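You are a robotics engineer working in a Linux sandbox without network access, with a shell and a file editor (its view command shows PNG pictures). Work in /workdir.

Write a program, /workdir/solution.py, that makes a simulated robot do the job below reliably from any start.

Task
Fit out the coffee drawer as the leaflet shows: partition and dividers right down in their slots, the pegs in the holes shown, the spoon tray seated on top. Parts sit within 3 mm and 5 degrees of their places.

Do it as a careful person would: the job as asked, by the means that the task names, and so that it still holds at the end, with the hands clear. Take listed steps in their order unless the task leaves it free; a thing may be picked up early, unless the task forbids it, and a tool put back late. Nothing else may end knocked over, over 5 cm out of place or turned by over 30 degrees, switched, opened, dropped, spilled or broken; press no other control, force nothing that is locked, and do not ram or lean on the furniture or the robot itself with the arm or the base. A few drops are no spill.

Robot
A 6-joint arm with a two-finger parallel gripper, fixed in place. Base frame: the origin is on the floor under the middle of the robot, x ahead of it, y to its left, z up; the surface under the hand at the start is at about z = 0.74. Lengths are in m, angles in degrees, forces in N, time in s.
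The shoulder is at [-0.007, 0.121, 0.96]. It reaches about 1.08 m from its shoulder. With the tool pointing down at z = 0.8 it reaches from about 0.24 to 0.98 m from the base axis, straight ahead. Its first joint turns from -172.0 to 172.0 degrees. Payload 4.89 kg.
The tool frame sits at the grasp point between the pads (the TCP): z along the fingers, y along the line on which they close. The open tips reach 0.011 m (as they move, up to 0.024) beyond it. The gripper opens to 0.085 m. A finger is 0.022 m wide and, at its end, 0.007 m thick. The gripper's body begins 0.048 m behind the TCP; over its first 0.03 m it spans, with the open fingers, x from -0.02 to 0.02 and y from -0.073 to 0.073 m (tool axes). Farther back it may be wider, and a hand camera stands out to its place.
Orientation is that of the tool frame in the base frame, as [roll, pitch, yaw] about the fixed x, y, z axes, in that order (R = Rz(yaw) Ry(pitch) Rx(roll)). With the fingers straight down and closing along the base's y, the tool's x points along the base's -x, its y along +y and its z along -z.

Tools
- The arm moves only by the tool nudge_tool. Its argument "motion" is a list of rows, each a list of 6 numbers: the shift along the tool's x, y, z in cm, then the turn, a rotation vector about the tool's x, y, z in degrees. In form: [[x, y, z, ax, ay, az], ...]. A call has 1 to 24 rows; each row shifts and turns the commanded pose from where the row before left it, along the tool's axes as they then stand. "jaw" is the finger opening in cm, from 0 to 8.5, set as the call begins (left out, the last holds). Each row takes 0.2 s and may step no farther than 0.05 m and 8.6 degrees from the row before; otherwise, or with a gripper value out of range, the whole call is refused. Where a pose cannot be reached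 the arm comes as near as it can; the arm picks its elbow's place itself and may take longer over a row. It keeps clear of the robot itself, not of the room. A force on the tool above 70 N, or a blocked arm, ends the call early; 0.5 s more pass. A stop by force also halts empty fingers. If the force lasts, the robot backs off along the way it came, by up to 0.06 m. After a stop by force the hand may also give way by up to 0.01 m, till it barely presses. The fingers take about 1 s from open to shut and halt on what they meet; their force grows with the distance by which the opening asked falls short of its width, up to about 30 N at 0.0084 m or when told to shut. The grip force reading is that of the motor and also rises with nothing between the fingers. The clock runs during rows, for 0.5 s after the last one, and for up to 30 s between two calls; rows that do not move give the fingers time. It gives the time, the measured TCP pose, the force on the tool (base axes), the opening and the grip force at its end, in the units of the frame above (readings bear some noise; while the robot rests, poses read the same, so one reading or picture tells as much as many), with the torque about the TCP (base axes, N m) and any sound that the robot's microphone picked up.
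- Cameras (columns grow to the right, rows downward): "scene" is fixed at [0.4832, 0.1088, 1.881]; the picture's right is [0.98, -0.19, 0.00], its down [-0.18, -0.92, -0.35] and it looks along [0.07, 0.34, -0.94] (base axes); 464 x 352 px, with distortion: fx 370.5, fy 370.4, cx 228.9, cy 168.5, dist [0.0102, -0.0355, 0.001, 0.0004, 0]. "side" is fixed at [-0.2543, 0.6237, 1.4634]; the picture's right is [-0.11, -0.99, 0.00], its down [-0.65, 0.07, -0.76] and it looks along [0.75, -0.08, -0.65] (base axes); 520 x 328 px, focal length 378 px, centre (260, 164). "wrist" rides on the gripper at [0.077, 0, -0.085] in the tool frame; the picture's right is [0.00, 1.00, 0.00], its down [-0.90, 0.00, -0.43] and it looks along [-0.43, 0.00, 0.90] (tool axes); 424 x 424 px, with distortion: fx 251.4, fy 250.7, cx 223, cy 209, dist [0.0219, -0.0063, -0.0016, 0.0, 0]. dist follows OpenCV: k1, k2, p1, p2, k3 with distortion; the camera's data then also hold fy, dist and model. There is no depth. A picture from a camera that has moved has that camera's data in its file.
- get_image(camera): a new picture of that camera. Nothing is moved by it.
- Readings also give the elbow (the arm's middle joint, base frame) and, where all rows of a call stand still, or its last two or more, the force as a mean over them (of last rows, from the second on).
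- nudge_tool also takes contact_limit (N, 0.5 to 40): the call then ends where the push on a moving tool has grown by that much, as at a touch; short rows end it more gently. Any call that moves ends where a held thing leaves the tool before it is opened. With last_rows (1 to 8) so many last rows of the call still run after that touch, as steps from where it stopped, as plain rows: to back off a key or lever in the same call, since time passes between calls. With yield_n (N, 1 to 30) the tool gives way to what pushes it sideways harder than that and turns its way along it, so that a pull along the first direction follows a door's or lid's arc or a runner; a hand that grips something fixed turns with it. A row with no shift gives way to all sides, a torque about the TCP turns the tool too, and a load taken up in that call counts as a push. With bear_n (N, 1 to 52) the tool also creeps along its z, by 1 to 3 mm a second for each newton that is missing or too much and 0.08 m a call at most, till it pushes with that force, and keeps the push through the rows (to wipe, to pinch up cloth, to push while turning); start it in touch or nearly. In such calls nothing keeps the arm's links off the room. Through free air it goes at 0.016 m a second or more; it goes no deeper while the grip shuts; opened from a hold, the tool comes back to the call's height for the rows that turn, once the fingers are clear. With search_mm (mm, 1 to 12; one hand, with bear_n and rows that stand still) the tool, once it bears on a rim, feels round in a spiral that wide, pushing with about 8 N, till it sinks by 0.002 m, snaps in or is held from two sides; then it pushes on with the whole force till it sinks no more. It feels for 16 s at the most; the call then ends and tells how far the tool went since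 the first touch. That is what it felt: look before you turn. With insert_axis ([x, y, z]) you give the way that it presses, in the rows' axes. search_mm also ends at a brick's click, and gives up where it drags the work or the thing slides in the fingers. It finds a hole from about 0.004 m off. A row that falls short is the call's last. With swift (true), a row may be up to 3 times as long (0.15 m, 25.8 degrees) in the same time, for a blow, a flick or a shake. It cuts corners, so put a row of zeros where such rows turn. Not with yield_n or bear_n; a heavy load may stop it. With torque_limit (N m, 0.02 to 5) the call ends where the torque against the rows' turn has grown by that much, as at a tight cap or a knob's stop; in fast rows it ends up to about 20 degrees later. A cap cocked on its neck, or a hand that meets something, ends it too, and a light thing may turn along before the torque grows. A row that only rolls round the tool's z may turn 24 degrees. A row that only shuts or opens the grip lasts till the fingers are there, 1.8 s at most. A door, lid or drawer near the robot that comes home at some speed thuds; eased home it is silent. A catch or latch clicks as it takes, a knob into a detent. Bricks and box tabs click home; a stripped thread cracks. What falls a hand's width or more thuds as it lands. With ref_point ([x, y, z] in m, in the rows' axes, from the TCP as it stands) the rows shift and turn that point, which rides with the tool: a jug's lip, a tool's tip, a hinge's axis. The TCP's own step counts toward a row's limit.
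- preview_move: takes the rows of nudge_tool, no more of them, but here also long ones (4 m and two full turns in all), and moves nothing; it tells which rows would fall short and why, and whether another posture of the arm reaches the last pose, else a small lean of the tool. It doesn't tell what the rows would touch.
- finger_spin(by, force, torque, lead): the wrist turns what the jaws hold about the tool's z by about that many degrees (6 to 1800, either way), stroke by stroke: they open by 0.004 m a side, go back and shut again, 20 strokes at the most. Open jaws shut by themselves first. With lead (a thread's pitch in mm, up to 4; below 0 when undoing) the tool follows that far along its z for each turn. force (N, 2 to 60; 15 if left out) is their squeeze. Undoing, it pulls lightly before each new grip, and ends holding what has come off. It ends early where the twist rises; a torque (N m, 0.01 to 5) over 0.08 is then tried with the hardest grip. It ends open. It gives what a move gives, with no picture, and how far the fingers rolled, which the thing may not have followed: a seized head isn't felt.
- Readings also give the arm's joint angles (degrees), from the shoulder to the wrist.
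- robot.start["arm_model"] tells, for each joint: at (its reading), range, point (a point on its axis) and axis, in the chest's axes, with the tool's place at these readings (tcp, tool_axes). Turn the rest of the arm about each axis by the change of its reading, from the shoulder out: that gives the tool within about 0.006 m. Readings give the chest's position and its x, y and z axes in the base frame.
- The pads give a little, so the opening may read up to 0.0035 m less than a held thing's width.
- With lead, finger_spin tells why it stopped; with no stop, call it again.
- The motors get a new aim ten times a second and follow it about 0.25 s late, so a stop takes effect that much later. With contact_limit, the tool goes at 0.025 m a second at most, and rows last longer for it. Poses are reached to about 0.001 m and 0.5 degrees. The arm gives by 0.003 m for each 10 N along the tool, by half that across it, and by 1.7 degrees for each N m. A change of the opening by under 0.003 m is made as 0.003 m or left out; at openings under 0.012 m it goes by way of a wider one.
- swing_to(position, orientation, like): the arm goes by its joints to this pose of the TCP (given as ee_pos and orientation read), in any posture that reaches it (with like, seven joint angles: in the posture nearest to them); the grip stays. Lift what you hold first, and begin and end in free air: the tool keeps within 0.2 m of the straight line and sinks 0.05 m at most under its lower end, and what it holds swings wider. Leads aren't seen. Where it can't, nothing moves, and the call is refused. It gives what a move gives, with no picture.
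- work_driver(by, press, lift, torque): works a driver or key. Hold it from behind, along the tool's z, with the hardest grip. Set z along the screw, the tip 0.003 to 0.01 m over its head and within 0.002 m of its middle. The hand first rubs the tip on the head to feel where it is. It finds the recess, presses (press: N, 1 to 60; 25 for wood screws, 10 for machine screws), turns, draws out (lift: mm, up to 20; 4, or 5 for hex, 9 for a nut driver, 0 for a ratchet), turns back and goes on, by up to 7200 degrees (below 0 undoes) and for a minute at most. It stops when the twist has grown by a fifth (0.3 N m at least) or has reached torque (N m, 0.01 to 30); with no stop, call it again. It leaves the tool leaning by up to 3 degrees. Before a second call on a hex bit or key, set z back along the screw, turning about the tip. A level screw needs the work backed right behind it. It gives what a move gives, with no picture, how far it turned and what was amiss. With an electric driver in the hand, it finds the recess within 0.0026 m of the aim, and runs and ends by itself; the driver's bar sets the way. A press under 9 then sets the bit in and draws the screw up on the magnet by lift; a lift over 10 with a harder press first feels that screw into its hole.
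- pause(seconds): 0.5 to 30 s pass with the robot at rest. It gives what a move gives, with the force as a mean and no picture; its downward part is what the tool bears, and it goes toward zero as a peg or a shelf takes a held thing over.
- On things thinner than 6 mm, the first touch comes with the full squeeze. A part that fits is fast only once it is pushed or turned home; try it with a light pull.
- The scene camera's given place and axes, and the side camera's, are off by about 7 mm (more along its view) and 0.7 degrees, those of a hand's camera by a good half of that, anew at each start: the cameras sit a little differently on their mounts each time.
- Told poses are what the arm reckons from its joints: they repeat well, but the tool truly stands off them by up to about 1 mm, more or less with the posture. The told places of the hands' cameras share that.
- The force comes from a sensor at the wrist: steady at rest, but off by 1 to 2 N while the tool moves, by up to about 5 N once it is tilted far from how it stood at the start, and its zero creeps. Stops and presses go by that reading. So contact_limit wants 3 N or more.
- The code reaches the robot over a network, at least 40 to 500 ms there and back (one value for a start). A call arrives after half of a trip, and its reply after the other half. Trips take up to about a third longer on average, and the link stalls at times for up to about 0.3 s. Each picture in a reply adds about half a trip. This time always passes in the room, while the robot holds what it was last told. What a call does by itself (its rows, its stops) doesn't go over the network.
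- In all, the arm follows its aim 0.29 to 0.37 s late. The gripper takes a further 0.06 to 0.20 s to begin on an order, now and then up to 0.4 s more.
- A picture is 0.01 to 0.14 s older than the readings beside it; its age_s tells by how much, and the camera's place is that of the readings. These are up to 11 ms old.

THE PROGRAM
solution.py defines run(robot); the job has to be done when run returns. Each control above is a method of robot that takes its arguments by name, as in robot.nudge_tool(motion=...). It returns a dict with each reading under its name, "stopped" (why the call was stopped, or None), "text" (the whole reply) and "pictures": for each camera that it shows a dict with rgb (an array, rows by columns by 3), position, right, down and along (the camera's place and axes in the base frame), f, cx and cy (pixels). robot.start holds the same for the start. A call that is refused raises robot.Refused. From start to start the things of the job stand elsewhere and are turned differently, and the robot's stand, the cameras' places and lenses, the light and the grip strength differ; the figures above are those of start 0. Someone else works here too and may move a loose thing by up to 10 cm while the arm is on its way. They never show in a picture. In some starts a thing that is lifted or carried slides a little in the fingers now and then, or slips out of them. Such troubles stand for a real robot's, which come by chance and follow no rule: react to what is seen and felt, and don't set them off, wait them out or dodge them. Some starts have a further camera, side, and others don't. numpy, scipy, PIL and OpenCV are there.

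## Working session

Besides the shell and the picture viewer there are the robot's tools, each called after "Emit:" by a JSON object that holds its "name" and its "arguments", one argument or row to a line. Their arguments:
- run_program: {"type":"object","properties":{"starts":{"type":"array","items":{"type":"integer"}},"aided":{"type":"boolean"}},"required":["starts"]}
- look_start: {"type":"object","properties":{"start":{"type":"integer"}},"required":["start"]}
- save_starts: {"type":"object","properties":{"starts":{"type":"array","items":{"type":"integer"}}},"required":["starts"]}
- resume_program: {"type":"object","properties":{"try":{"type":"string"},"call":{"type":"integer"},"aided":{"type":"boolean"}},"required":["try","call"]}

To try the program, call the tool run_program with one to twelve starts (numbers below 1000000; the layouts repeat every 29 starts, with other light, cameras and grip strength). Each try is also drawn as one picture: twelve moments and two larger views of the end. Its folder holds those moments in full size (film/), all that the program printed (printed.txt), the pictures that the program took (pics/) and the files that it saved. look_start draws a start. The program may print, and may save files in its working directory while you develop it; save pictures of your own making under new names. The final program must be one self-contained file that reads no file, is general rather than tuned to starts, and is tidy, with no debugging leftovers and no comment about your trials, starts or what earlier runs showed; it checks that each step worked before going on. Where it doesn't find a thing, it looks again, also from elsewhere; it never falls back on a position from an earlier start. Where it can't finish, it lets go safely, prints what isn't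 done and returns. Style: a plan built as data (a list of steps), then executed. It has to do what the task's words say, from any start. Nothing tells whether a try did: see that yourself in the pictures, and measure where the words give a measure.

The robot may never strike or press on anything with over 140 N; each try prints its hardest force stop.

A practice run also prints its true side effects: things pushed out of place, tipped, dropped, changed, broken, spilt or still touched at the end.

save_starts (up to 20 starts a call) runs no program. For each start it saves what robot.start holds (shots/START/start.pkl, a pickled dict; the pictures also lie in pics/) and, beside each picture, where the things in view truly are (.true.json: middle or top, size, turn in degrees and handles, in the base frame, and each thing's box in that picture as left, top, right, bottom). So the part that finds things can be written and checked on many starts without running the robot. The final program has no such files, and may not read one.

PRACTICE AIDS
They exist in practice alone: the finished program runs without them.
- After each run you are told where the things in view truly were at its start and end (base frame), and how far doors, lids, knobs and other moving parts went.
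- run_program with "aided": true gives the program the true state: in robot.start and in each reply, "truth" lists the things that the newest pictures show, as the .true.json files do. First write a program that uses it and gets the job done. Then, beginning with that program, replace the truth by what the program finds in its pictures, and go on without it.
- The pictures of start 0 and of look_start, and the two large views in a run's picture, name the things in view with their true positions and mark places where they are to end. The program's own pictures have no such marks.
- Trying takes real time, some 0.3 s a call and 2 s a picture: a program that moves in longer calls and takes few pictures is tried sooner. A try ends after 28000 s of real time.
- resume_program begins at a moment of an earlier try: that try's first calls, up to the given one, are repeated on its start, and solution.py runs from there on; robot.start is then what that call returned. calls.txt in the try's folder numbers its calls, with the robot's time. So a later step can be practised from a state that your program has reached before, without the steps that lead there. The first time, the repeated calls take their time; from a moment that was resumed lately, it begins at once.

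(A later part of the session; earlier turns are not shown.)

```bash
cd /workdir && grep -v '^#' runs/028_start40/printed.txt | cut -c1-200 | sed -n 1,140p; cat x_drop.py x2.py
```

```text
partition: practice drop: the held thing left the tool
back cross divider: practice drop: the held thing left the tool
back cross divider: stopped in row 7: the held thing left the tool; the commanded pose is now the measured one
front cross divider: the cross divider is not where it was
front cross divider: the fingers missed the cross divider
Stopped: no grip reaches the cross divider
Not done: front cross divider, back left peg, back right peg, front left peg, front right peg, spoon tray


# practice drops: the fingers are opened on purpose at a random moment of a carry
import random as _random
_follow = Arm.follow
_drop = {"rows": None}
def _dropping(self, poses, **options):
    n = _drop["rows"]
    if n is None or options.get("contact_limit") or "jaw" in options or "bear_n" in options:
        return _follow(self, poses, **options)
    if len(poses) <= n:
        _drop["rows"] -= len(poses)
        return _follow(self, poses, **options)
    _drop["rows"] = None
    poses = list(poses)
    if n: _follow(self, poses[:n])
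    gap = self.gap
    _follow(self, (poses[n:] + poses[-1:] * 3)[:3], jaw=min(8.5, round(gap * 100 + 1.2, 2)))
    self.set_gap(0)
    self.reading["stopped"] = "practice drop: the held thing left the tool"
    log("DROP")
    return False
Arm.follow = _dropping
_lift = Hand.lift_clear
def _lifted(self):
    _lift(self)
    if _drop.get("armed"):
        _drop["armed"] = False
        _drop["rows"] = _random.randint(2, 30)
Hand.lift_clear = _lifted
_carry = Job.carry_out
def _armed(self, step):
    _drop["armed"] = _random.random() < 0.45
    _drop["rows"] = None
    log("STEP", step.label)
    try:
        _carry(self, step)
    except GiveUp as g:
        log("GIVEUP", g)
        cell = self.cell
        _pickle.dump(dict(parts=[(p.kind.name, p.pose, p.astray) for p in cell.parts], fixtures={n: [(b.pose, b.half) for b in bs] for n, bs in cell.fixtures.items()},
                          drawer=self.bench.drawer, rack=self.bench.rack, k=PLAN.index(step) if False else [s.label for s in PLAN].index(step.label), tint=cell.tint, corr=cell.correction), open("giveup.pkl", "wb"))
        raise
Job.carry_out = _armed
_run = run
def run(robot):
    try:
        _random.seed(str(robot.start["ee_pos"]) + str(robot.start["pictures"]["scene"]["position"]))
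        _run(Rec(robot))
    except Exception:
        log(_tb.format_exc()); print(_tb.format_exc())
```

```bash
cd /workdir && cat lg.py; python3 lg.py runs/028_start40 - | grep -n -v -E '^(  stage|inhand|seen|level|lowered|track|butt|racked|cal)' | cut -c1-190 | sed -n 1,100p
```

```text
import sys,re
for l in open(sys.argv[1]+'/log.txt'):
    l=l.rstrip()
    if l.startswith('#'):
        if len(sys.argv)>2 and sys.argv[2]=='-': 
            if 'STOP' in l: print(l.split()[0],l[l.index('STOP'):].split('{')[0])
            continue
        l=re.sub(r'\{"joints allow[^]]*\],? ?','{',l); l=re.sub(r' J=\[[^]]*\]','',l); l=l.replace(', ',',').replace('{}','')
    print(l)
2:leaflet [-91.5, 155.3, 0.0] [0.0, 0.0, 0.09] 0.8683 0.6987
3:rack [-464.0, -55.0, 0.0] [0.0, 0.0, 98.0] 0.9614
10:loose peg block [202.7, -8.2, 750.0] [0.0, 0.0, 78.94]
11:loose spoon tray [358.8, 47.0, 758.0] [0.0, 0.0, 44.76]
12:loose peg [173.4, 171.3, 780.0] [0.0, 0.0, -0.0]
13:loose peg [171.1, -185.1, 780.0] [0.0, 0.0, -0.0]
14:loose peg [197.1, -34.8, 789.0] [0.0, 0.0, -0.0]
15:loose peg [207.6, 18.2, 789.0] [0.0, 0.0, -0.0]
16:STEP partition
17:take partition [-20.0, 0.0, 33.5] [0.0, 180.0, 0.0] 0.023 10.5507
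19:DROP
20:TROUBLE partition practice drop: the held thing left the tool
21:LOST partition [-327.3, -21.6, 898.3] [-0.08, 0.08, 93.93]
22:rack [-464.0, -55.0, 0.0] [0.0, 0.0, 98.0] 0.8925
29:take partition [-20.0, 0.0, 33.5] [0.0, 180.0, 0.0] 0.023 10.5509
31:#81 STOP stopped in row 15: the force on the tool changed by as much as was asked; the commanded pose now lies on the row's line, as far along as the tool got 
41:#94 STOP stopped in row 11: the force on the tool changed by as much as was asked; the commanded pose now lies on the row's line, as far along as the tool got 
44:verify partition [0.0, 0.2, 0.2] [1.09, -0.07, 0.22] 0.7879 717
45:STEP right long divider
46:take long divider [-20.0, 0.0, 23.4] [0.0, 180.0, 0.0] 0.02 10.5576
48:#122 STOP stopped in row 14: the force on the tool changed by as much as was asked; the commanded pose now lies on the row's line, as far along as the tool got 
51:#128 STOP stopped in row 4: the force on the tool changed by as much as was asked; the commanded pose now lies on the row's line, as far along as the tool got 
53:#131 STOP stopped in row 13: the force on the tool changed by as much as was asked; the commanded pose now lies on the row's line, as far along as the tool got 
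63:#144 STOP stopped in row 11: the force on the tool changed by as much as was asked; the commanded pose now lies on the row's line, as far along as the tool got 
66:verify right long divider [0.5, 0.2, 0.1] [-0.08, -0.02, -0.06] 0.9796 864
67:STEP left long divider
68:take long divider [-20.0, 0.0, 23.4] [0.0, 180.0, 0.0] 0.02 10.5634
70:#172 STOP stopped in row 15: the force on the tool changed by as much as was asked; the commanded pose now lies on the row's line, as far along as the tool got 
81:#186 STOP stopped in row 11: the force on the tool changed by as much as was asked; the commanded pose now lies on the row's line, as far along as the tool got 
84:verify left long divider [0.1, 0.7, 0.0] [-0.03, 0.01, 0.04] 0.975 858
85:STEP middle cross divider
86:take cross divider [-0.8, 0.0, 23.4] [0.0, 180.0, 0.0] 0.02 10.2633
88:#214 STOP stopped in row 13: the force on the tool changed by as much as was asked; the commanded pose now lies on the row's line, as far along as the tool got 
91:#222 STOP stopped in row 8: the force on the tool changed by as much as was asked; the commanded pose now lies on the row's line, as far along as the tool got 
97:#228 STOP stopped in row 8: the force on the tool changed by as much as was asked; the commanded pose now lies on the row's line, as far along as the tool got 
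100:verify middle cross divider [0.1, 0.5, -0.1] [0.08, -0.11, -0.06] 0.931 675
101:STEP back cross divider
102:take cross divider [-0.8, 0.0, 29.4] [0.0, 180.0, 0.0] 0.02 9.6537
104:DROP
105:TROUBLE back cross divider practice drop: the held thing left the tool
106:LOST cross divider [-188.3, -126.6, 916.3] [-0.2, -0.1, 1.03]
107:rack [-464.0, -55.0, 0.0] [0.0, 0.0, 98.0] 0.5974
110:HUNT cross divider [-204.1, -69.7, 816.7] [-11.48, -125.57, -118.99] 0.8476
111:FOUND cross divider [-204.4, -69.7, 815.8] [-12.2, -121.65, -122.37] 0.6368 [468.5, 525.8, 815.8] [47.1, 105.1, 112.53]
112:restage
113:STAGE [-220.0, -145.6, 827.7] [121.5, 11.7, 121.5]
114:take cross divider [63.6, 21.8, -0.0] [-29.58, -110.4, 110.4] 0.06 -6.401
115:#298 STOP stopped in row 15: the force on the tool changed by as much as was asked; the commanded pose now lies on the row's line, as far along as the tool got 
116:#299 STOP stopped in row 3: the force on the tool changed by as much as was asked; the commanded pose now lies on the row's line, as far along as the tool got 
117:FOUND cross divider [-219.9, -139.9, 828.4] [123.67, 6.76, 124.17] 0.6423 [414.0, 478.9, 828.4] [105.55, -28.85, 102.11]
118:restage
119:STAGE [200.0, -280.0, 765.0] [0.0, 0.0, 60.0]
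120:take cross divider [54.1, 0.0, 25.1] [-0.0, -130.0, -0.0] 0.028 4.3394
121:#321 STOP stopped in row 15: the force on the tool changed by as much as was asked; the commanded pose now lies on the row's line, as far along as the tool got 
122:#322 STOP stopped in row 3: the force on the tool changed by as much as was asked; the commanded pose now lies on the row's line, as far along as the tool got 
123:FOUND cross divider [200.2, -280.5, 766.2] [0.15, 0.16, 60.21] 0.879 [666.0, 114.6, 766.2] [0.19, 0.1, 23.38]
124:take cross divider [-0.8, 0.0, 29.4] [0.0, 180.0, 0.0] 0.02 9.6435
125:#341 STOP stopped in row 7: the held thing left the tool; the commanded pose is now the measured one 
126:TROUBLE back cross divider stopped in row 7: the held thing left the tool; the commanded pose is now the measured one
127:LOST cross divider [147.7, -259.3, 880.6] [0.16, 0.15, 52.03]
128:rack [-464.0, -55.0, 0.0] [0.0, 0.0, 98.0] 0.5972
131:HUNT cross divider [-547.6, -70.3, 771.6] [-4.15, 1.91, -80.97] 0.3746
132:FOUND cross divider [-553.8, -67.0, 772.2] [-2.97, 2.62, -82.08] 0.4036 [190.5, 737.4, 772.2] [-2.2, 3.78, -118.89]
133:restage
134:DRAG cross divider [-560.4, -71.9, 823.7] [-50.79, 152.55, 8.95] [-0.0346, 0.02, 0.0]
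135:#377 STOP stopped in row 11: the force on the tool changed by as much as was asked; the commanded pose now lies on the row's line, as far along as the tool got 
136:#378 STOP stopped in row 3: the force on the tool changed by as much as was asked; the commanded pose now lies on the row's line, as far along as the tool got 
137:FOUND cross divider [-556.5, -67.8, 772.3] [1.16, -1.22, -82.43] 0.5368 [187.8, 738.4, 772.3] [0.78, -1.69, -119.25]
138:restage
139:DRAG cross divider [-548.3, -66.8, 823.8] [175.8, 10.48, -31.0] [-0.0346, 0.02, 0.0]
140:#395 STOP stopped in row 11: the force on the tool changed by as much as was asked; the commanded pose now lies on the row's line, as far along as the tool got 
141:#396 STOP stopped in row 3: the force on the tool changed by as much as was asked; the commanded pose now lies on the row's line, as far along as the tool got 
142:FOUND cross divider [-582.7, -69.7, 771.7] [4.38, -4.08, -82.19] 0.7397 [165.7, 752.5, 771.7] [3.16, -5.8, -118.97]
143:take cross divider [-0.8, 0.0, 29.4] [0.0, 180.0, 0.0] 0.02 9.0631
144:#416 STOP stopped in row 14: the force on the tool changed by as much as was asked; the commanded pose now lies on the row's line, as far along as the tool got 
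147:#424 STOP stopped in row 9: the force on the tool changed by as much as was asked; the commanded pose now lies on the row's line, as far along as the tool got 
154:#431 STOP stopped in row 9: the force on the tool changed by as much as was asked; the commanded pose now lies on the row's line, as far along as the tool got 
157:verify back cross divider [0.1, 0.9, 0.0] [0.36, -0.12, -0.01] 0.931 675
158:STEP front cross divider
159:take cross divider [-0.8, 0.0, 29.4] [0.0, 180.0, 0.0] 0.02 9.4299
161:TROUBLE front cross divider the cross divider is not where it was
162:rack [-485.0, -58.0, 0.0] [0.0, 0.0, 98.0] 0.6016
164:HUNT cross divider [-133.8, 121.7, 790.1] [-4.66, 11.14, 178.04] 0.16
165:HUNT cross divider [-548.6, 196.2, 854.3] [-71.96, -67.47, 99.48] 0.6253
166:FOUND cross divider [-548.3, 284.9, 880.5] [-74.23, -55.76, 128.48] 0.6754 [405.7, 1015.8, 880.5] [-78.06, -26.12, 99.67]
167:restage
168:STAGE [100.0, -280.0, 765.0] [0.0, 0.0, 90.0]
169:take cross divider [-54.1, 0.0, 25.1] [0.0, 130.0, 0.0] 0.028 0.6558
170:TROUBLE front cross divider the fingers missed the cross divider
171:rack [-485.0, -61.0, 0.0] [0.0, 0.0, 100.0] 0.6152
173:HUNT cross divider [-136.2, -317.2, 903.7] [-11.95, -55.01, 96.0] 0.2129
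174:NOT FOUND cross divider [-113.1, -266.9, 841.4] [97.26, 71.32, 79.85] -0.4111 [423.4, 313.2, 841.4] [106.93, 34.41, 57.0]
175:HUNT cross divider [-456.6, 329.1, 836.9] [49.13, -12.75, -6.23] 0.8176
176:FOUND cross divider [-494.4, 374.0, 790.9] [42.37, -10.31, -3.61] 0.8361 [502.3, 1054.8, 790.9] [37.69, -23.63, -38.61]
177:restage
178:GIVEUP no grip reaches the cross divider
179:Stopped: no grip reaches the cross divider
```

```bash
cd /workdir && python3 lg.py runs/028_start39 - | grep -n -v -E '^(  stage|inhand|seen|level|lowered|track|butt|racked|cal)|STOP stopped' | cut -c1-190 | tail -48; cat t11.py | head -40; cat e4.py
```

```text
193:take cross divider [-81.3, -23.3, 0.0] [29.58, 110.4, 110.4] 0.06 -11.1157
194:TROUBLE front cross divider the fingers missed the cross divider
196:RELOCATE [-2.7, -6.9, 0.0] [0.0, 0.0, 3.1] 1.0 2120
197:verify front cross divider [-2.2, 4.4, 2.7] [-0.43, 2.65, 0.54] 0.3146 235
198:NOT SEATED
199:rack [-458.0, -43.0, 0.0] [0.0, 0.0, 86.16] 0.6198
201:HUNT cross divider [-190.8, -69.5, 813.9] [-9.0, -127.8, -115.45] 0.7759
202:FOUND cross divider [-189.5, -70.0, 813.2] [-8.35, -124.9, -121.03] 0.5429 [463.1, 489.1, 813.2] [39.42, 112.4, 113.25]
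203:restage
204:DRAG cross divider [-196.6, -74.2, 842.8] [-42.91, 154.72, 7.57] [-0.02, 0.0346, 0.0]
207:FOUND cross divider [-183.8, -69.0, 811.8] [-9.18, -129.39, -115.06] 0.5654 [468.4, 487.1, 811.8] [41.82, 117.73, 109.37]
208:restage
209:STAGE [-250.0, -145.6, 827.7] [121.5, 11.7, 121.5]
210:take cross divider [81.3, 21.8, -0.0] [-29.58, -110.4, 110.4] 0.06 -8.6452
211:TROUBLE front cross divider the fingers missed the cross divider
213:RELOCATE [-3.0, -6.8, 0.0] [0.0, 0.0, 2.96] 0.9943 2109
214:verify front cross divider [-0.4, 4.0, 4.9] [-0.41, 3.08, 0.36] 0.3246 247
215:NOT SEATED
216:rack [-455.0, -13.0, 0.0] [0.0, 0.0, 87.2] 0.6193
218:HUNT cross divider [-183.7, -69.6, 809.9] [-10.18, -119.61, -124.71] 0.863
219:FOUND cross divider [-190.7, -69.9, 808.9] [-12.73, -115.61, -125.88] 0.533 [454.3, 475.2, 808.9] [39.67, 107.21, 123.11]
220:restage
221:DRAG cross divider [-190.7, -69.9, 836.2] [-43.61, 174.64, 0.0] [0.04, 0.0, 0.0]
224:FOUND cross divider [-190.2, -69.8, 809.9] [-11.99, -119.52, -123.64] 0.585 [454.8, 475.0, 809.9] [39.59, 110.26, 119.7]
225:restage
226:DRAG cross divider [-174.6, -70.3, 838.6] [-168.49, 2.88, 61.33] [0.04, 0.0, 0.0]
229:FOUND cross divider [-184.1, -68.4, 810.7] [-11.29, -119.42, -124.94] 0.5702 [460.8, 473.4, 810.7] [38.56, 109.36, 119.58]
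230:restage
231:DRAG cross divider [-184.4, -76.7, 840.3] [-114.26, 118.23, 20.15] [0.04, 0.0, 0.0]
234:FOUND cross divider [-184.1, -68.8, 811.3] [-10.77, -121.75, -121.78] 0.5773 [460.6, 473.1, 811.3] [38.96, 112.66, 117.89]
235:restage
236:STAGE [-250.0, -145.6, 827.7] [121.5, 11.7, 121.5]
237:take cross divider [84.3, 22.8, -0.0] [-37.89, -104.09, 104.09] 0.06 -10.835
238:TROUBLE front cross divider the fingers missed the cross divider
240:RELOCATE [-1.7, -6.7, 0.0] [0.0, 0.0, 2.94] 0.9976 2119
241:verify front cross divider [-0.3, 4.1, 5.4] [-0.42, 2.95, 0.43] 0.3225 247
242:NOT SEATED
243:rack [-455.0, 14.0, 0.0] [0.0, 0.0, 82.26] 0.6176
245:HUNT cross divider [-183.8, -69.4, 810.6] [-10.01, -121.21, -122.87] 0.8592
246:FOUND cross divider [-184.2, -69.8, 809.1] [-9.99, -115.35, -128.84] 0.5456 [454.4, 457.0, 809.1] [33.91, 107.56, 124.67]
247:restage
248:DRAG cross divider [-184.2, -69.8, 836.4] [-39.11, 175.7, 0.0] [0.04, 0.0, 0.0]
251:FOUND cross divider [-190.3, -69.5, 809.8] [-12.1, -120.24, -122.58] 0.5498 [448.9, 459.9, 809.8] [37.51, 113.46, 120.86]
252:restage
253:DRAG cross divider [-197.8, -73.0, 839.4] [-34.84, 156.53, 6.14] [0.04, 0.0, 0.0]
256:FOUND cross divider [-190.1, -69.5, 811.4] [-10.56, -121.79, -122.45] 0.5675 [449.1, 459.8, 811.4] [36.05, 114.31, 119.43]
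257:GIVEUP the front cross divider would not go in
258:Stopped: the front cross divider would not go in
from off import *
import sys
run='runs/'+sys.argv[1]; corr,dr=cal_of(run); ims=[]
for n in sys.argv[2].split(','):
    v=load(run,int(n),corr=corr); im=canvas(v,2)
    if len(sys.argv)<4:
        for b in WALL_BOXES: wire(im,v,b.at(dr))
    ims.append(im)
while len(ims)%2: ims.append(ims[0]*0)
cv2.imwrite('v/a.png',np.vstack([np.hstack(ims[i:i+2]) for i in range(0,len(ims),2)]))
from e2 import *
import core
core.note=lambda *a:None
def mock(d):
    job=Job(type('R',(),{'start':start_of(d['run'])})); cell,bench=job.cell,job.bench
    cell.parts=[Part(KINDS[n],p) for n,p in d['parts'] if p[0,3]<4]
    cell.fixtures={n:[Box(*b) for b in bs] for n,bs in d['fixtures'].items()}
    cell.fixtures.update(rack=[RACK_BASE.at(d['rack'])],rails=placed(RACK_RAILS,d['rack']))
    bench.drawer,bench.rack=d['drawer'],d['rack']
    v=views(d,'close')[0]; v.free*=0; bench.sweep=lambda *a:[v]
    return job
def tiltof(t): return f"tilt {np.degrees(np.arccos(-t[2,2])):.0f}{'^' if t[2,0]>0.05 else 'v'}"
def chain(job,part,step,verbose=True):
    cell,bench=job.cell,job.bench; kind=part.kind; cell.parts.append(part); out=[]; t0=time.time()
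    places = bench.drawer @ step.place @ kind.turns[:1 if kind in RACK_ORDER else None]
    for k in range(4):
        tr=plan_transfer(cell,part,places); name='home'
        if not tr:
            for name,rests in zip(('ready','lean','other'),job.stages(part,places)):
                tr=plan_transfer(cell,part,rests,all_grips)
                if tr: break
        if not tr:
            dg=plan_drag(cell,part); out.append('NONE' if not dg else f'DRAG{(inv(bench.drawer)[:3,:3]@dg[1]*1000).round()}')
            if not dg: break
            part.pose=shift(*dg[1])@part.pose; continue
        out.append(f"{name}[w{tr.grip.width*1000:.0f}+{(tr.grip.opening-tr.grip.width)*1000:.0f} c{tr.grip.cost:.1f} s{tr.score:.1f} {tiltof(part.pose@tr.turn@tr.grip.tool)}>{tiltof(tr.place@tr.grip.tool)}]")
        if name=='home': break
        part.pose=tr.place
    cell.parts.remove(part)
    if verbose: print('  ',' '.join(out),f'{time.time()-t0:.1f}s',flush=True)
    return out
def found(i):
    d=ALL[i]; k=KINDS[d['kind']]; parts,boxes=world(d)
    if i in (2,3,4,5,13,14): parts.append(Part(PARTITION,d['drawer']@PLAN[0].place)); boxes+=parts[-1].boxes
    V=views(d,'close')
    if d['refs']:
        cl=[Clues(a,boxes).by_change(b,[Part(k,d['origin'])]) for a,b in zip(views(d,'after'),views(d,'refs'))]
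        h=Hunt(k,cl,boxes); return h.run(h.seeds(d["drawer"],((-0.66,0.05),(-0.35,0.25))))[0]
    h=Hunt(k,[Clues(a,boxes).by_colour(k,parts) for a in V],boxes)
    pose,m=h.run(h.seeds(shift(*d['last'][:2]),((-0.14,0.14),(-0.14,0.14))))
    return refine(V,Part(k,pose),parts,boxes,(0.003,0.003,0.003,5,5,5),(4,3,2,2)).pose
if __name__=='__main__':
    P=pickle.load(open('found.pkl','rb')) if os.path.exists('found.pkl') else {}
    for i in map(int,sys.argv[1:]):
        if i not in P: P[i]=found(i); pickle.dump(P,open('found.pkl','wb'))
        d=ALL[i]; job=mock(d); k=KINDS[d['kind']]
        if i in (2,3,4,5,13,14): job.cell.parts.append(Part(PARTITION,d['drawer']@PLAN[0].place))
        print(i,k.name,end=''); chain(job,settled(k,P[i]),PLAN[d['k']])
```

```bash
cd /workdir && python3 lg.py runs/028_start39 | sed -n '/HUNT cross divider \[-183.7/,/DRAG/p' | cut -c1-170 | head -30; python3 lg.py runs/028_start39 | grep -n -B12 -A3 'take cross divider \[81.3' | cut -c1-200; cat t8.py; ls runs/028_start39
```

```text
HUNT cross divider [-183.7, -99.6, 792.6] [-1.63, 13.52, 0.79] 0.8303
#527 nudge rows=1 {'jaw': 8.5} t=1321.5 p=[0.1865,0.6909,1.0292] o=[-179.8,15.3,163.4] F=[0.2,-0.5,-0.4] M=[0.06,0.01,0.02] gap=0.0851 g=0.1  {'mean force': [0.37,-0.37,-
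#528 nudge rows=12  t=1325.1 p=[0.4109,0.5042,1.022] o=[-179.9,14.0,150.0] F=[-0.4,-0.3,-0.4] M=[0.0,-0.06,-0.01] gap=0.0851 g=0.1  
#529 image wrist
#530 nudge rows=17  t=1330.2 p=[0.4928,0.5145,1.0233] o=[180.0,-12.0,-130.1] F=[0.0,-0.9,-1.1] M=[0.08,0.03,-0.04] gap=0.0851 g=0.0  
#531 image wrist
#532 nudge rows=8  t=1333.5 p=[0.3953,0.4003,1.0067] o=[-179.9,25.0,-130.0] F=[-0.7,0.0,-0.8] M=[0.0,-0.12,-0.03] gap=0.0851 g=0.0  
#533 image wrist
#534 nudge rows=17  t=1338.6 p=[0.4963,0.4334,1.0216] o=[-179.8,13.9,-50.0] F=[-0.8,-0.5,-0.6] M=[0.06,-0.09,-0.02] gap=0.0851 g=0.1  
#535 image wrist
FOUND cross divider [-182.9, -97.9, 789.7] [3.58, 8.98, 0.09] 0.5726 [461.2, 477.1, 789.7] [6.15, 7.65, -33.93]
restage
#536 nudge rows=16  t=1346.6 p=[0.5116,0.2245,1.0638] o=[-180.0,0.0,-124.1] F=[0.0,0.0,-0.7] M=[-0.02,0.0,-0.01] gap=0.0851 g=0.0  
#537 image wrist
DRAG cross divider [-187.1, -81.2, 841.2] [99.86, 107.28, -36.35] [0.0346, 0.02, 0.0]
HUNT cross divider [-183.7, -69.6, 809.9] [-10.18, -119.61, -124.71] 0.863
#667 nudge rows=1 {'jaw': 8.5} t=1708.0 p=[0.1869,0.6908,1.0294] o=[-179.9,15.1,163.5] F=[-0.3,-0.2,-0.6] M=[-0.01,-0.07,0.0] gap=0.0849 g=0.1  {'mean force': [0.06,-0.23
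#668 nudge rows=13  t=1711.8 p=[0.4125,0.5004,1.0397] o=[179.9,13.9,149.7] F=[-1.3,-0.6,-0.6] M=[0.04,-0.21,0.02] gap=0.0849 g=0.0  
#669 image wrist
#670 nudge rows=17  t=1717.0 p=[0.4932,0.51,1.0405] o=[179.9,-12.0,-130.4] F=[-0.8,-0.8,-0.7] M=[0.09,-0.1,-0.02] gap=0.0849 g=0.1  
#671 image wrist
#672 nudge rows=8  t=1720.3 p=[0.3967,0.3971,1.0238] o=[-179.7,25.1,-130.2] F=[-1.2,0.2,-0.8] M=[0.01,-0.18,-0.08] gap=0.0849 g=0.0  
#673 image wrist
#674 nudge rows=17  t=1725.5 p=[0.4968,0.4286,1.0388] o=[-179.9,14.0,-50.4] F=[-1.0,-0.5,-0.5] M=[0.1,-0.09,-0.03] gap=0.0849 g=0.1  
#675 image wrist
FOUND cross divider [-190.7, -69.9, 808.9] [-12.73, -115.61, -125.88] 0.533 [454.3, 475.2, 808.9] [39.67, 107.21, 123.11]
restage
#676 nudge rows=14  t=1732.9 p=[0.5238,0.2005,1.0632] o=[-179.9,0.1,-117.9] F=[-0.8,0.0,-0.8] M=[0.0,-0.1,-0.01] gap=0.0849 g=0.0  
#677 image wrist
DRAG cross divider [-190.7, -69.9, 836.2] [-43.61, 174.64, 0.0] [0.04, 0.0, 0.0]
629-#477 image wrist
630-#478 nudge rows=17  t=1190.9 p=[0.5322,0.5562,1.0421] o=[-179.9,-12.1,-130.4] F=[-0.3,-0.6,-1.1] M=[0.05,0.01,-0.01] gap=0.0851 g=0.0  
631-#479 image wrist
632-#480 nudge rows=8  t=1194.3 p=[0.4355,0.4415,1.0269] o=[179.9,25.1,-130.4] F=[0.0,0.4,-0.4] M=[-0.06,-0.01,0.01] gap=0.0851 g=0.1  
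633-#481 image wrist
634-#482 nudge rows=17  t=1199.4 p=[0.5352,0.4739,1.0412] o=[180.0,13.9,-50.4] F=[-0.8,-0.2,-0.8] M=[0.03,-0.09,-0.01] gap=0.0851 g=0.0  
635-#483 image wrist
636-FOUND cross divider [-190.2, -68.7, 813.0] [-90.03, 7.38, 7.67] 0.5607 [479.7, 518.1, 813.0] [-83.64, 35.69, -21.18]
637-restage
638-#484 nudge rows=16  t=1207.0 p=[0.5059,0.2356,1.0638] o=[179.7,-0.3,-126.5] F=[0.1,0.0,-0.8] M=[-0.02,0.02,0.0] gap=0.0851 g=0.0  
639-#485 image wrist
640-STAGE [-220.0, -145.6, 827.7] [121.5, 11.7, 121.5]
641:take cross divider [81.3, 23.3, -0.0] [-29.58, -110.4, 110.4] 0.06 -10.2676
642-#486 nudge rows=1 {'jaw': 6.0} t=1213.7 p=[0.5059,0.2357,1.0638] o=[179.7,-0.3,-127.0] F=[0.2,0.2,-0.4] M=[-0.05,0.04,0.0] gap=0.0605 g=0.0  {'mean force': [0.22,0.09,-0.65],"joints allow a turn a
643-#487 nudge rows=19  t=1218.6 p=[0.409,0.5718,0.8944] o=[179.6,-20.6,-36.6] F=[-0.1,-0.7,-0.4] M=[0.04,-0.05,0.02] gap=0.0605 g=0.0  
644-#488 nudge rows=13 {'contact_limit': 6} t=1222.3 p=[0.4193,0.5641,0.8498] o=[180.0,-20.2,-36.8] F=[0.1,-0.7,-0.2] M=[0.05,0.0,0.02] gap=0.0605 g=0.0  {'mean force': [0.08,-0.3,-0.05],"joints allow
--
799-#617 image wrist
800-#618 nudge rows=17  t=1578.1 p=[0.4836,0.5463,1.0431] o=[180.0,-11.9,-127.8] F=[-0.6,-0.3,-0.5] M=[0.02,-0.06,0.0] gap=0.0851 g=0.2  
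801-#619 image wrist
802-#620 nudge rows=8  t=1581.3 p=[0.392,0.4289,1.0273] o=[-180.0,24.9,-127.7] F=[-0.3,0.3,0.0] M=[-0.06,-0.03,0.0] gap=0.0851 g=0.0  
803-#621 image wrist
804-#622 nudge rows=17  t=1586.4 p=[0.4907,0.465,1.0424] o=[180.0,14.1,-47.9] F=[-0.8,-0.5,-0.6] M=[0.08,-0.1,-0.04] gap=0.0851 g=0.1  
805-#623 image wrist
806-FOUND cross divider [-183.8, -69.0, 811.8] [-9.18, -129.39, -115.06] 0.5654 [468.4, 487.1, 811.8] [41.82, 117.73, 109.37]
807-restage
808-#624 nudge rows=15  t=1594.3 p=[0.5182,0.212,1.0629] o=[179.8,-0.2,-120.9] F=[-0.4,-0.5,-0.8] M=[0.07,-0.03,0.0] gap=0.0851 g=0.1  
809-#625 image wrist
810-STAGE [-250.0, -145.6, 827.7] [121.5, 11.7, 121.5]
811:take cross divider [81.3, 21.8, -0.0] [-29.58, -110.4, 110.4] 0.06 -8.6452
812-#626 nudge rows=1 {'jaw': 6.0} t=1600.0 p=[0.5182,0.2121,1.0629] o=[179.8,-0.2,-120.9] F=[-0.4,-0.6,-0.8] M=[0.08,-0.03,0.0] gap=0.0605 g=0.0  {'mean force': [-0.41,-0.33,-0.84],"joints allow a tu
813-#627 nudge rows=19  t=1605.0 p=[0.3955,0.5397,0.89] o=[173.0,-20.8,-27.7] F=[-0.2,-0.5,0.0] M=[0.05,-0.01,0.01] gap=0.0605 g=0.0  
814-#628 nudge rows=13 {'contact_limit': 6} t=1608.6 p=[0.4043,0.529,0.8462] o=[173.0,-20.8,-27.8] F=[-0.5,-0.4,-0.4] M=[0.02,-0.07,0.01] gap=0.0605 g=0.1  {'mean force': [-0.28,-0.45,-0.35],"joints a
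from off import *
import sys
# t8.py cols scale run:n run:n ...
cols=int(sys.argv[1]); s=float(sys.argv[2]); ims=[]
for a in sys.argv[3:]:
    run,ns=a.split(':')
    for n in ns.split(','):
        v=load('runs/'+run,int(n)); im=cv2.resize(cv2.resize(v.raw[...,::-1],(424,424)),None,fx=s,fy=s,interpolation=cv2.INTER_CUBIC)
        cv2.putText(im,n,(5,18),0,0.6,(0,255,255),2); ims.append(im)
while len(ims)%cols: ims.append(ims[0]*0)
cv2.imwrite('v/a.png',np.vstack([np.hstack(ims[i:i+cols]) for i in range(0,len(ims),cols)]))
calls.txt
film
film.png
giveup.pkl
log.txt
pics
printed.txt
solution.py
start.pkl
v003.pkl
v005.pkl
v007.pkl
v009.pkl
v011.pkl
v013.pkl
v015.pkl
v017.pkl
v019.pkl
v021.pkl
v024.pkl
v026.pkl
v028.pkl
v030.pkl
v032.pkl
v035.pkl
v037.pkl
v039.pkl
v041.pkl
v043.pkl
v046.pkl
v054.pkl
v069.pkl
v071.pkl
v073.pkl
v077.pkl
v079.pkl
v081.pkl
v083.pkl
v085.pkl
v088.pkl
v097.pkl
v099.pkl
v101.pkl
v104.pkl
v106.pkl
v108.pkl
v110.pkl
v112.pkl
v114.pkl
v116.pkl
v118.pkl
v120.pkl
v123.pkl
v125.pkl
v127.pkl
v129.pkl
v131.pkl
v145.pkl
v147.pkl
v149.pkl
v151.pkl
v162.pkl
v177.pkl
v179.pkl
v181.pkl
v185.pkl
v187.pkl
v189.pkl
v191.pkl
v193.pkl
v196.pkl
v206.pkl
v208.pkl
v210.pkl
v212.pkl
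v215.pkl
v217.pkl
v219.pkl
v221.pkl
v223.pkl
v226.pkl
v234.pkl
v248.pkl
v250.pkl
v252.pkl
v256.pkl
v258.pkl
v260.pkl
v262.pkl
v264.pkl
v267.pkl
v280.pkl
v282.pkl
v284.pkl
v287.pkl
v289.pkl
v291.pkl
v293.pkl
v295.pkl
v297.pkl
v299.pkl
v301.pkl
v303.pkl
v306.pkl
v308.pkl
v310.pkl
v312.pkl
v324.pkl
v341.pkl
v343.pkl
v345.pkl
v349.pkl
v351.pkl
v353.pkl
v355.pkl
v357.pkl
v360.pkl
v368.pkl
v385.pkl
v387.pkl
v389.pkl
v393.pkl
v395.pkl
v397.pkl
v399.pkl
v401.pkl
v404.pkl
v417.pkl
v419.pkl
v421.pkl
v424.pkl
v426.pkl
v428.pkl
v430.pkl
v432.pkl
v434.pkl
v436.pkl
v438.pkl
v440.pkl
v443.pkl
v445.pkl
v447.pkl
v449.pkl
v451.pkl
v460.pkl
v462.pkl
v464.pkl
v466.pkl
v468.pkl
v477.pkl
v479.pkl
v481.pkl
v483.pkl
v485.pkl
v494.pkl
v496.pkl
v498.pkl
v501.pkl
v503.pkl
v505.pkl
v507.pkl
v510.pkl
v512.pkl
v514.pkl
v516.pkl
v518.pkl
v520.pkl
v522.pkl
v524.pkl
v526.pkl
v529.pkl
v531.pkl
v533.pkl
v535.pkl
v537.pkl
v547.pkl
v549.pkl
v551.pkl
v553.pkl
v555.pkl
v565.pkl
v567.pkl
v569.pkl
v572.pkl
v574.pkl
v576.pkl
v578.pkl
v581.pkl
v583.pkl
v585.pkl
v587.pkl
v589.pkl
v591.pkl
v593.pkl
v595.pkl
v597.pkl
v600.pkl
v602.pkl
v604.pkl
v606.pkl
v608.pkl
v617.pkl
v619.pkl
v621.pkl
v623.pkl
v625.pkl
v634.pkl
v636.pkl
v638.pkl
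v641.pkl
v643.pkl
v645.pkl
v647.pkl
v650.pkl
v652.pkl
v654.pkl
v656.pkl
v658.pkl
v660.pkl
v662.pkl
v664.pkl
v666.pkl
v669.pkl
v671.pkl
v673.pkl
v675.pkl
v677.pkl
v686.pkl
v688.pkl
v690.pkl
v692.pkl
v694.pkl
v704.pkl
v706.pkl
v708.pkl
v710.pkl
v712.pkl
v721.pkl
v723.pkl
v725.pkl
v727.pkl
v729.pkl
v738.pkl
v740.pkl
v742.pkl
v745.pkl
v747.pkl
v749.pkl
v751.pkl
v754.pkl
v756.pkl
v758.pkl
v760.pkl
v762.pkl
v764.pkl
v766.pkl
v768.pkl
v770.pkl
v773.pkl
v775.pkl
v777.pkl
v779.pkl
v781.pkl
v790.pkl
v792.pkl
v794.pkl
v796.pkl
v798.pkl
v807.pkl
v809.pkl
v811.pkl
v813.pkl
```

```bash
cd /workdir && python3 t8.py 2 1.5 028_start39:619,621,533,531; python3 lg.py runs/028_start39 - | grep -n -v -E '^(  stage|inhand|seen|level|lowered|track|butt|racked|cal)|STOP stopped' | cut -c1-150 | sed -n '/STEP front cross/,/^193/p' | head -50
```

```text
149:STEP front cross divider
150:take cross divider [-0.8, 0.0, 29.4] [0.0, 180.0, 0.0] 0.02 9.4114
154:DROP
155:TROUBLE front cross divider practice drop: the held thing left the tool
156:LOST cross divider [-186.2, -52.7, 882.1] [-0.1, -0.0, 0.14]
158:verify front cross divider [-0.4, 3.5, 3.0] [-0.38, 1.73, 2.29] 0.3166 233
159:NOT SEATED
160:rack [-455.0, -103.0, 0.0] [0.0, 0.0, 92.0] 0.6227
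162:HUNT cross divider [-185.2, -71.4, 811.6] [-89.74, 5.46, 10.23] 0.8646
163:FOUND cross divider [-186.1, -71.9, 812.4] [-89.1, 6.07, 11.16] 0.5733 [481.1, 513.1, 812.4] [-82.89, 34.03, -17.91]
164:restage
165:DRAG cross divider [-186.1, -71.9, 839.7] [-56.88, 170.78, 0.0] [0.0346, -0.02, 0.0]
168:FOUND cross divider [-190.0, -69.6, 812.6] [-88.85, 7.44, 8.56] 0.5597 [479.3, 517.2, 812.6] [-82.43, 35.34, -20.51]
169:restage
170:DRAG cross divider [-196.7, -74.6, 842.1] [-50.8, 152.55, 8.96] [0.04, 0.0, 0.0]
173:FOUND cross divider [-190.2, -68.7, 813.0] [-90.03, 7.38, 7.67] 0.5607 [479.7, 518.1, 813.0] [-83.64, 35.69, -21.18]
174:restage
175:STAGE [-220.0, -145.6, 827.7] [121.5, 11.7, 121.5]
176:take cross divider [81.3, 23.3, -0.0] [-29.58, -110.4, 110.4] 0.06 -10.2676
177:TROUBLE front cross divider the fingers missed the cross divider
179:RELOCATE [-2.4, -6.0, 0.0] [0.0, 0.0, 2.74] 0.9991 2117
180:verify front cross divider [-0.5, 4.1, 4.0] [-0.42, 1.96, 0.38] 0.314 238
181:NOT SEATED
182:rack [-458.0, -73.0, 0.0] [0.0, 0.0, 89.26] 0.6214
184:HUNT cross divider [-183.7, -99.6, 792.6] [-1.63, 13.52, 0.79] 0.8303
185:FOUND cross divider [-182.9, -97.9, 789.7] [3.58, 8.98, 0.09] 0.5726 [461.2, 477.1, 789.7] [6.15, 7.65, -33.93]
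186:restage
187:DRAG cross divider [-187.1, -81.2, 841.2] [99.86, 107.28, -36.35] [0.0346, 0.02, 0.0]
190:FOUND cross divider [-189.9, -69.5, 813.5] [-91.72, 7.02, 6.91] 0.5567 [471.4, 504.6, 813.5] [-86.12, 33.79, -19.51]
191:restage
192:STAGE [70.0, -145.6, 827.7] [-8.64, 89.7, -8.64]
193:take cross divider [-81.3, -23.3, 0.0] [29.58, 110.4, 110.4] 0.06 -11.1157
```

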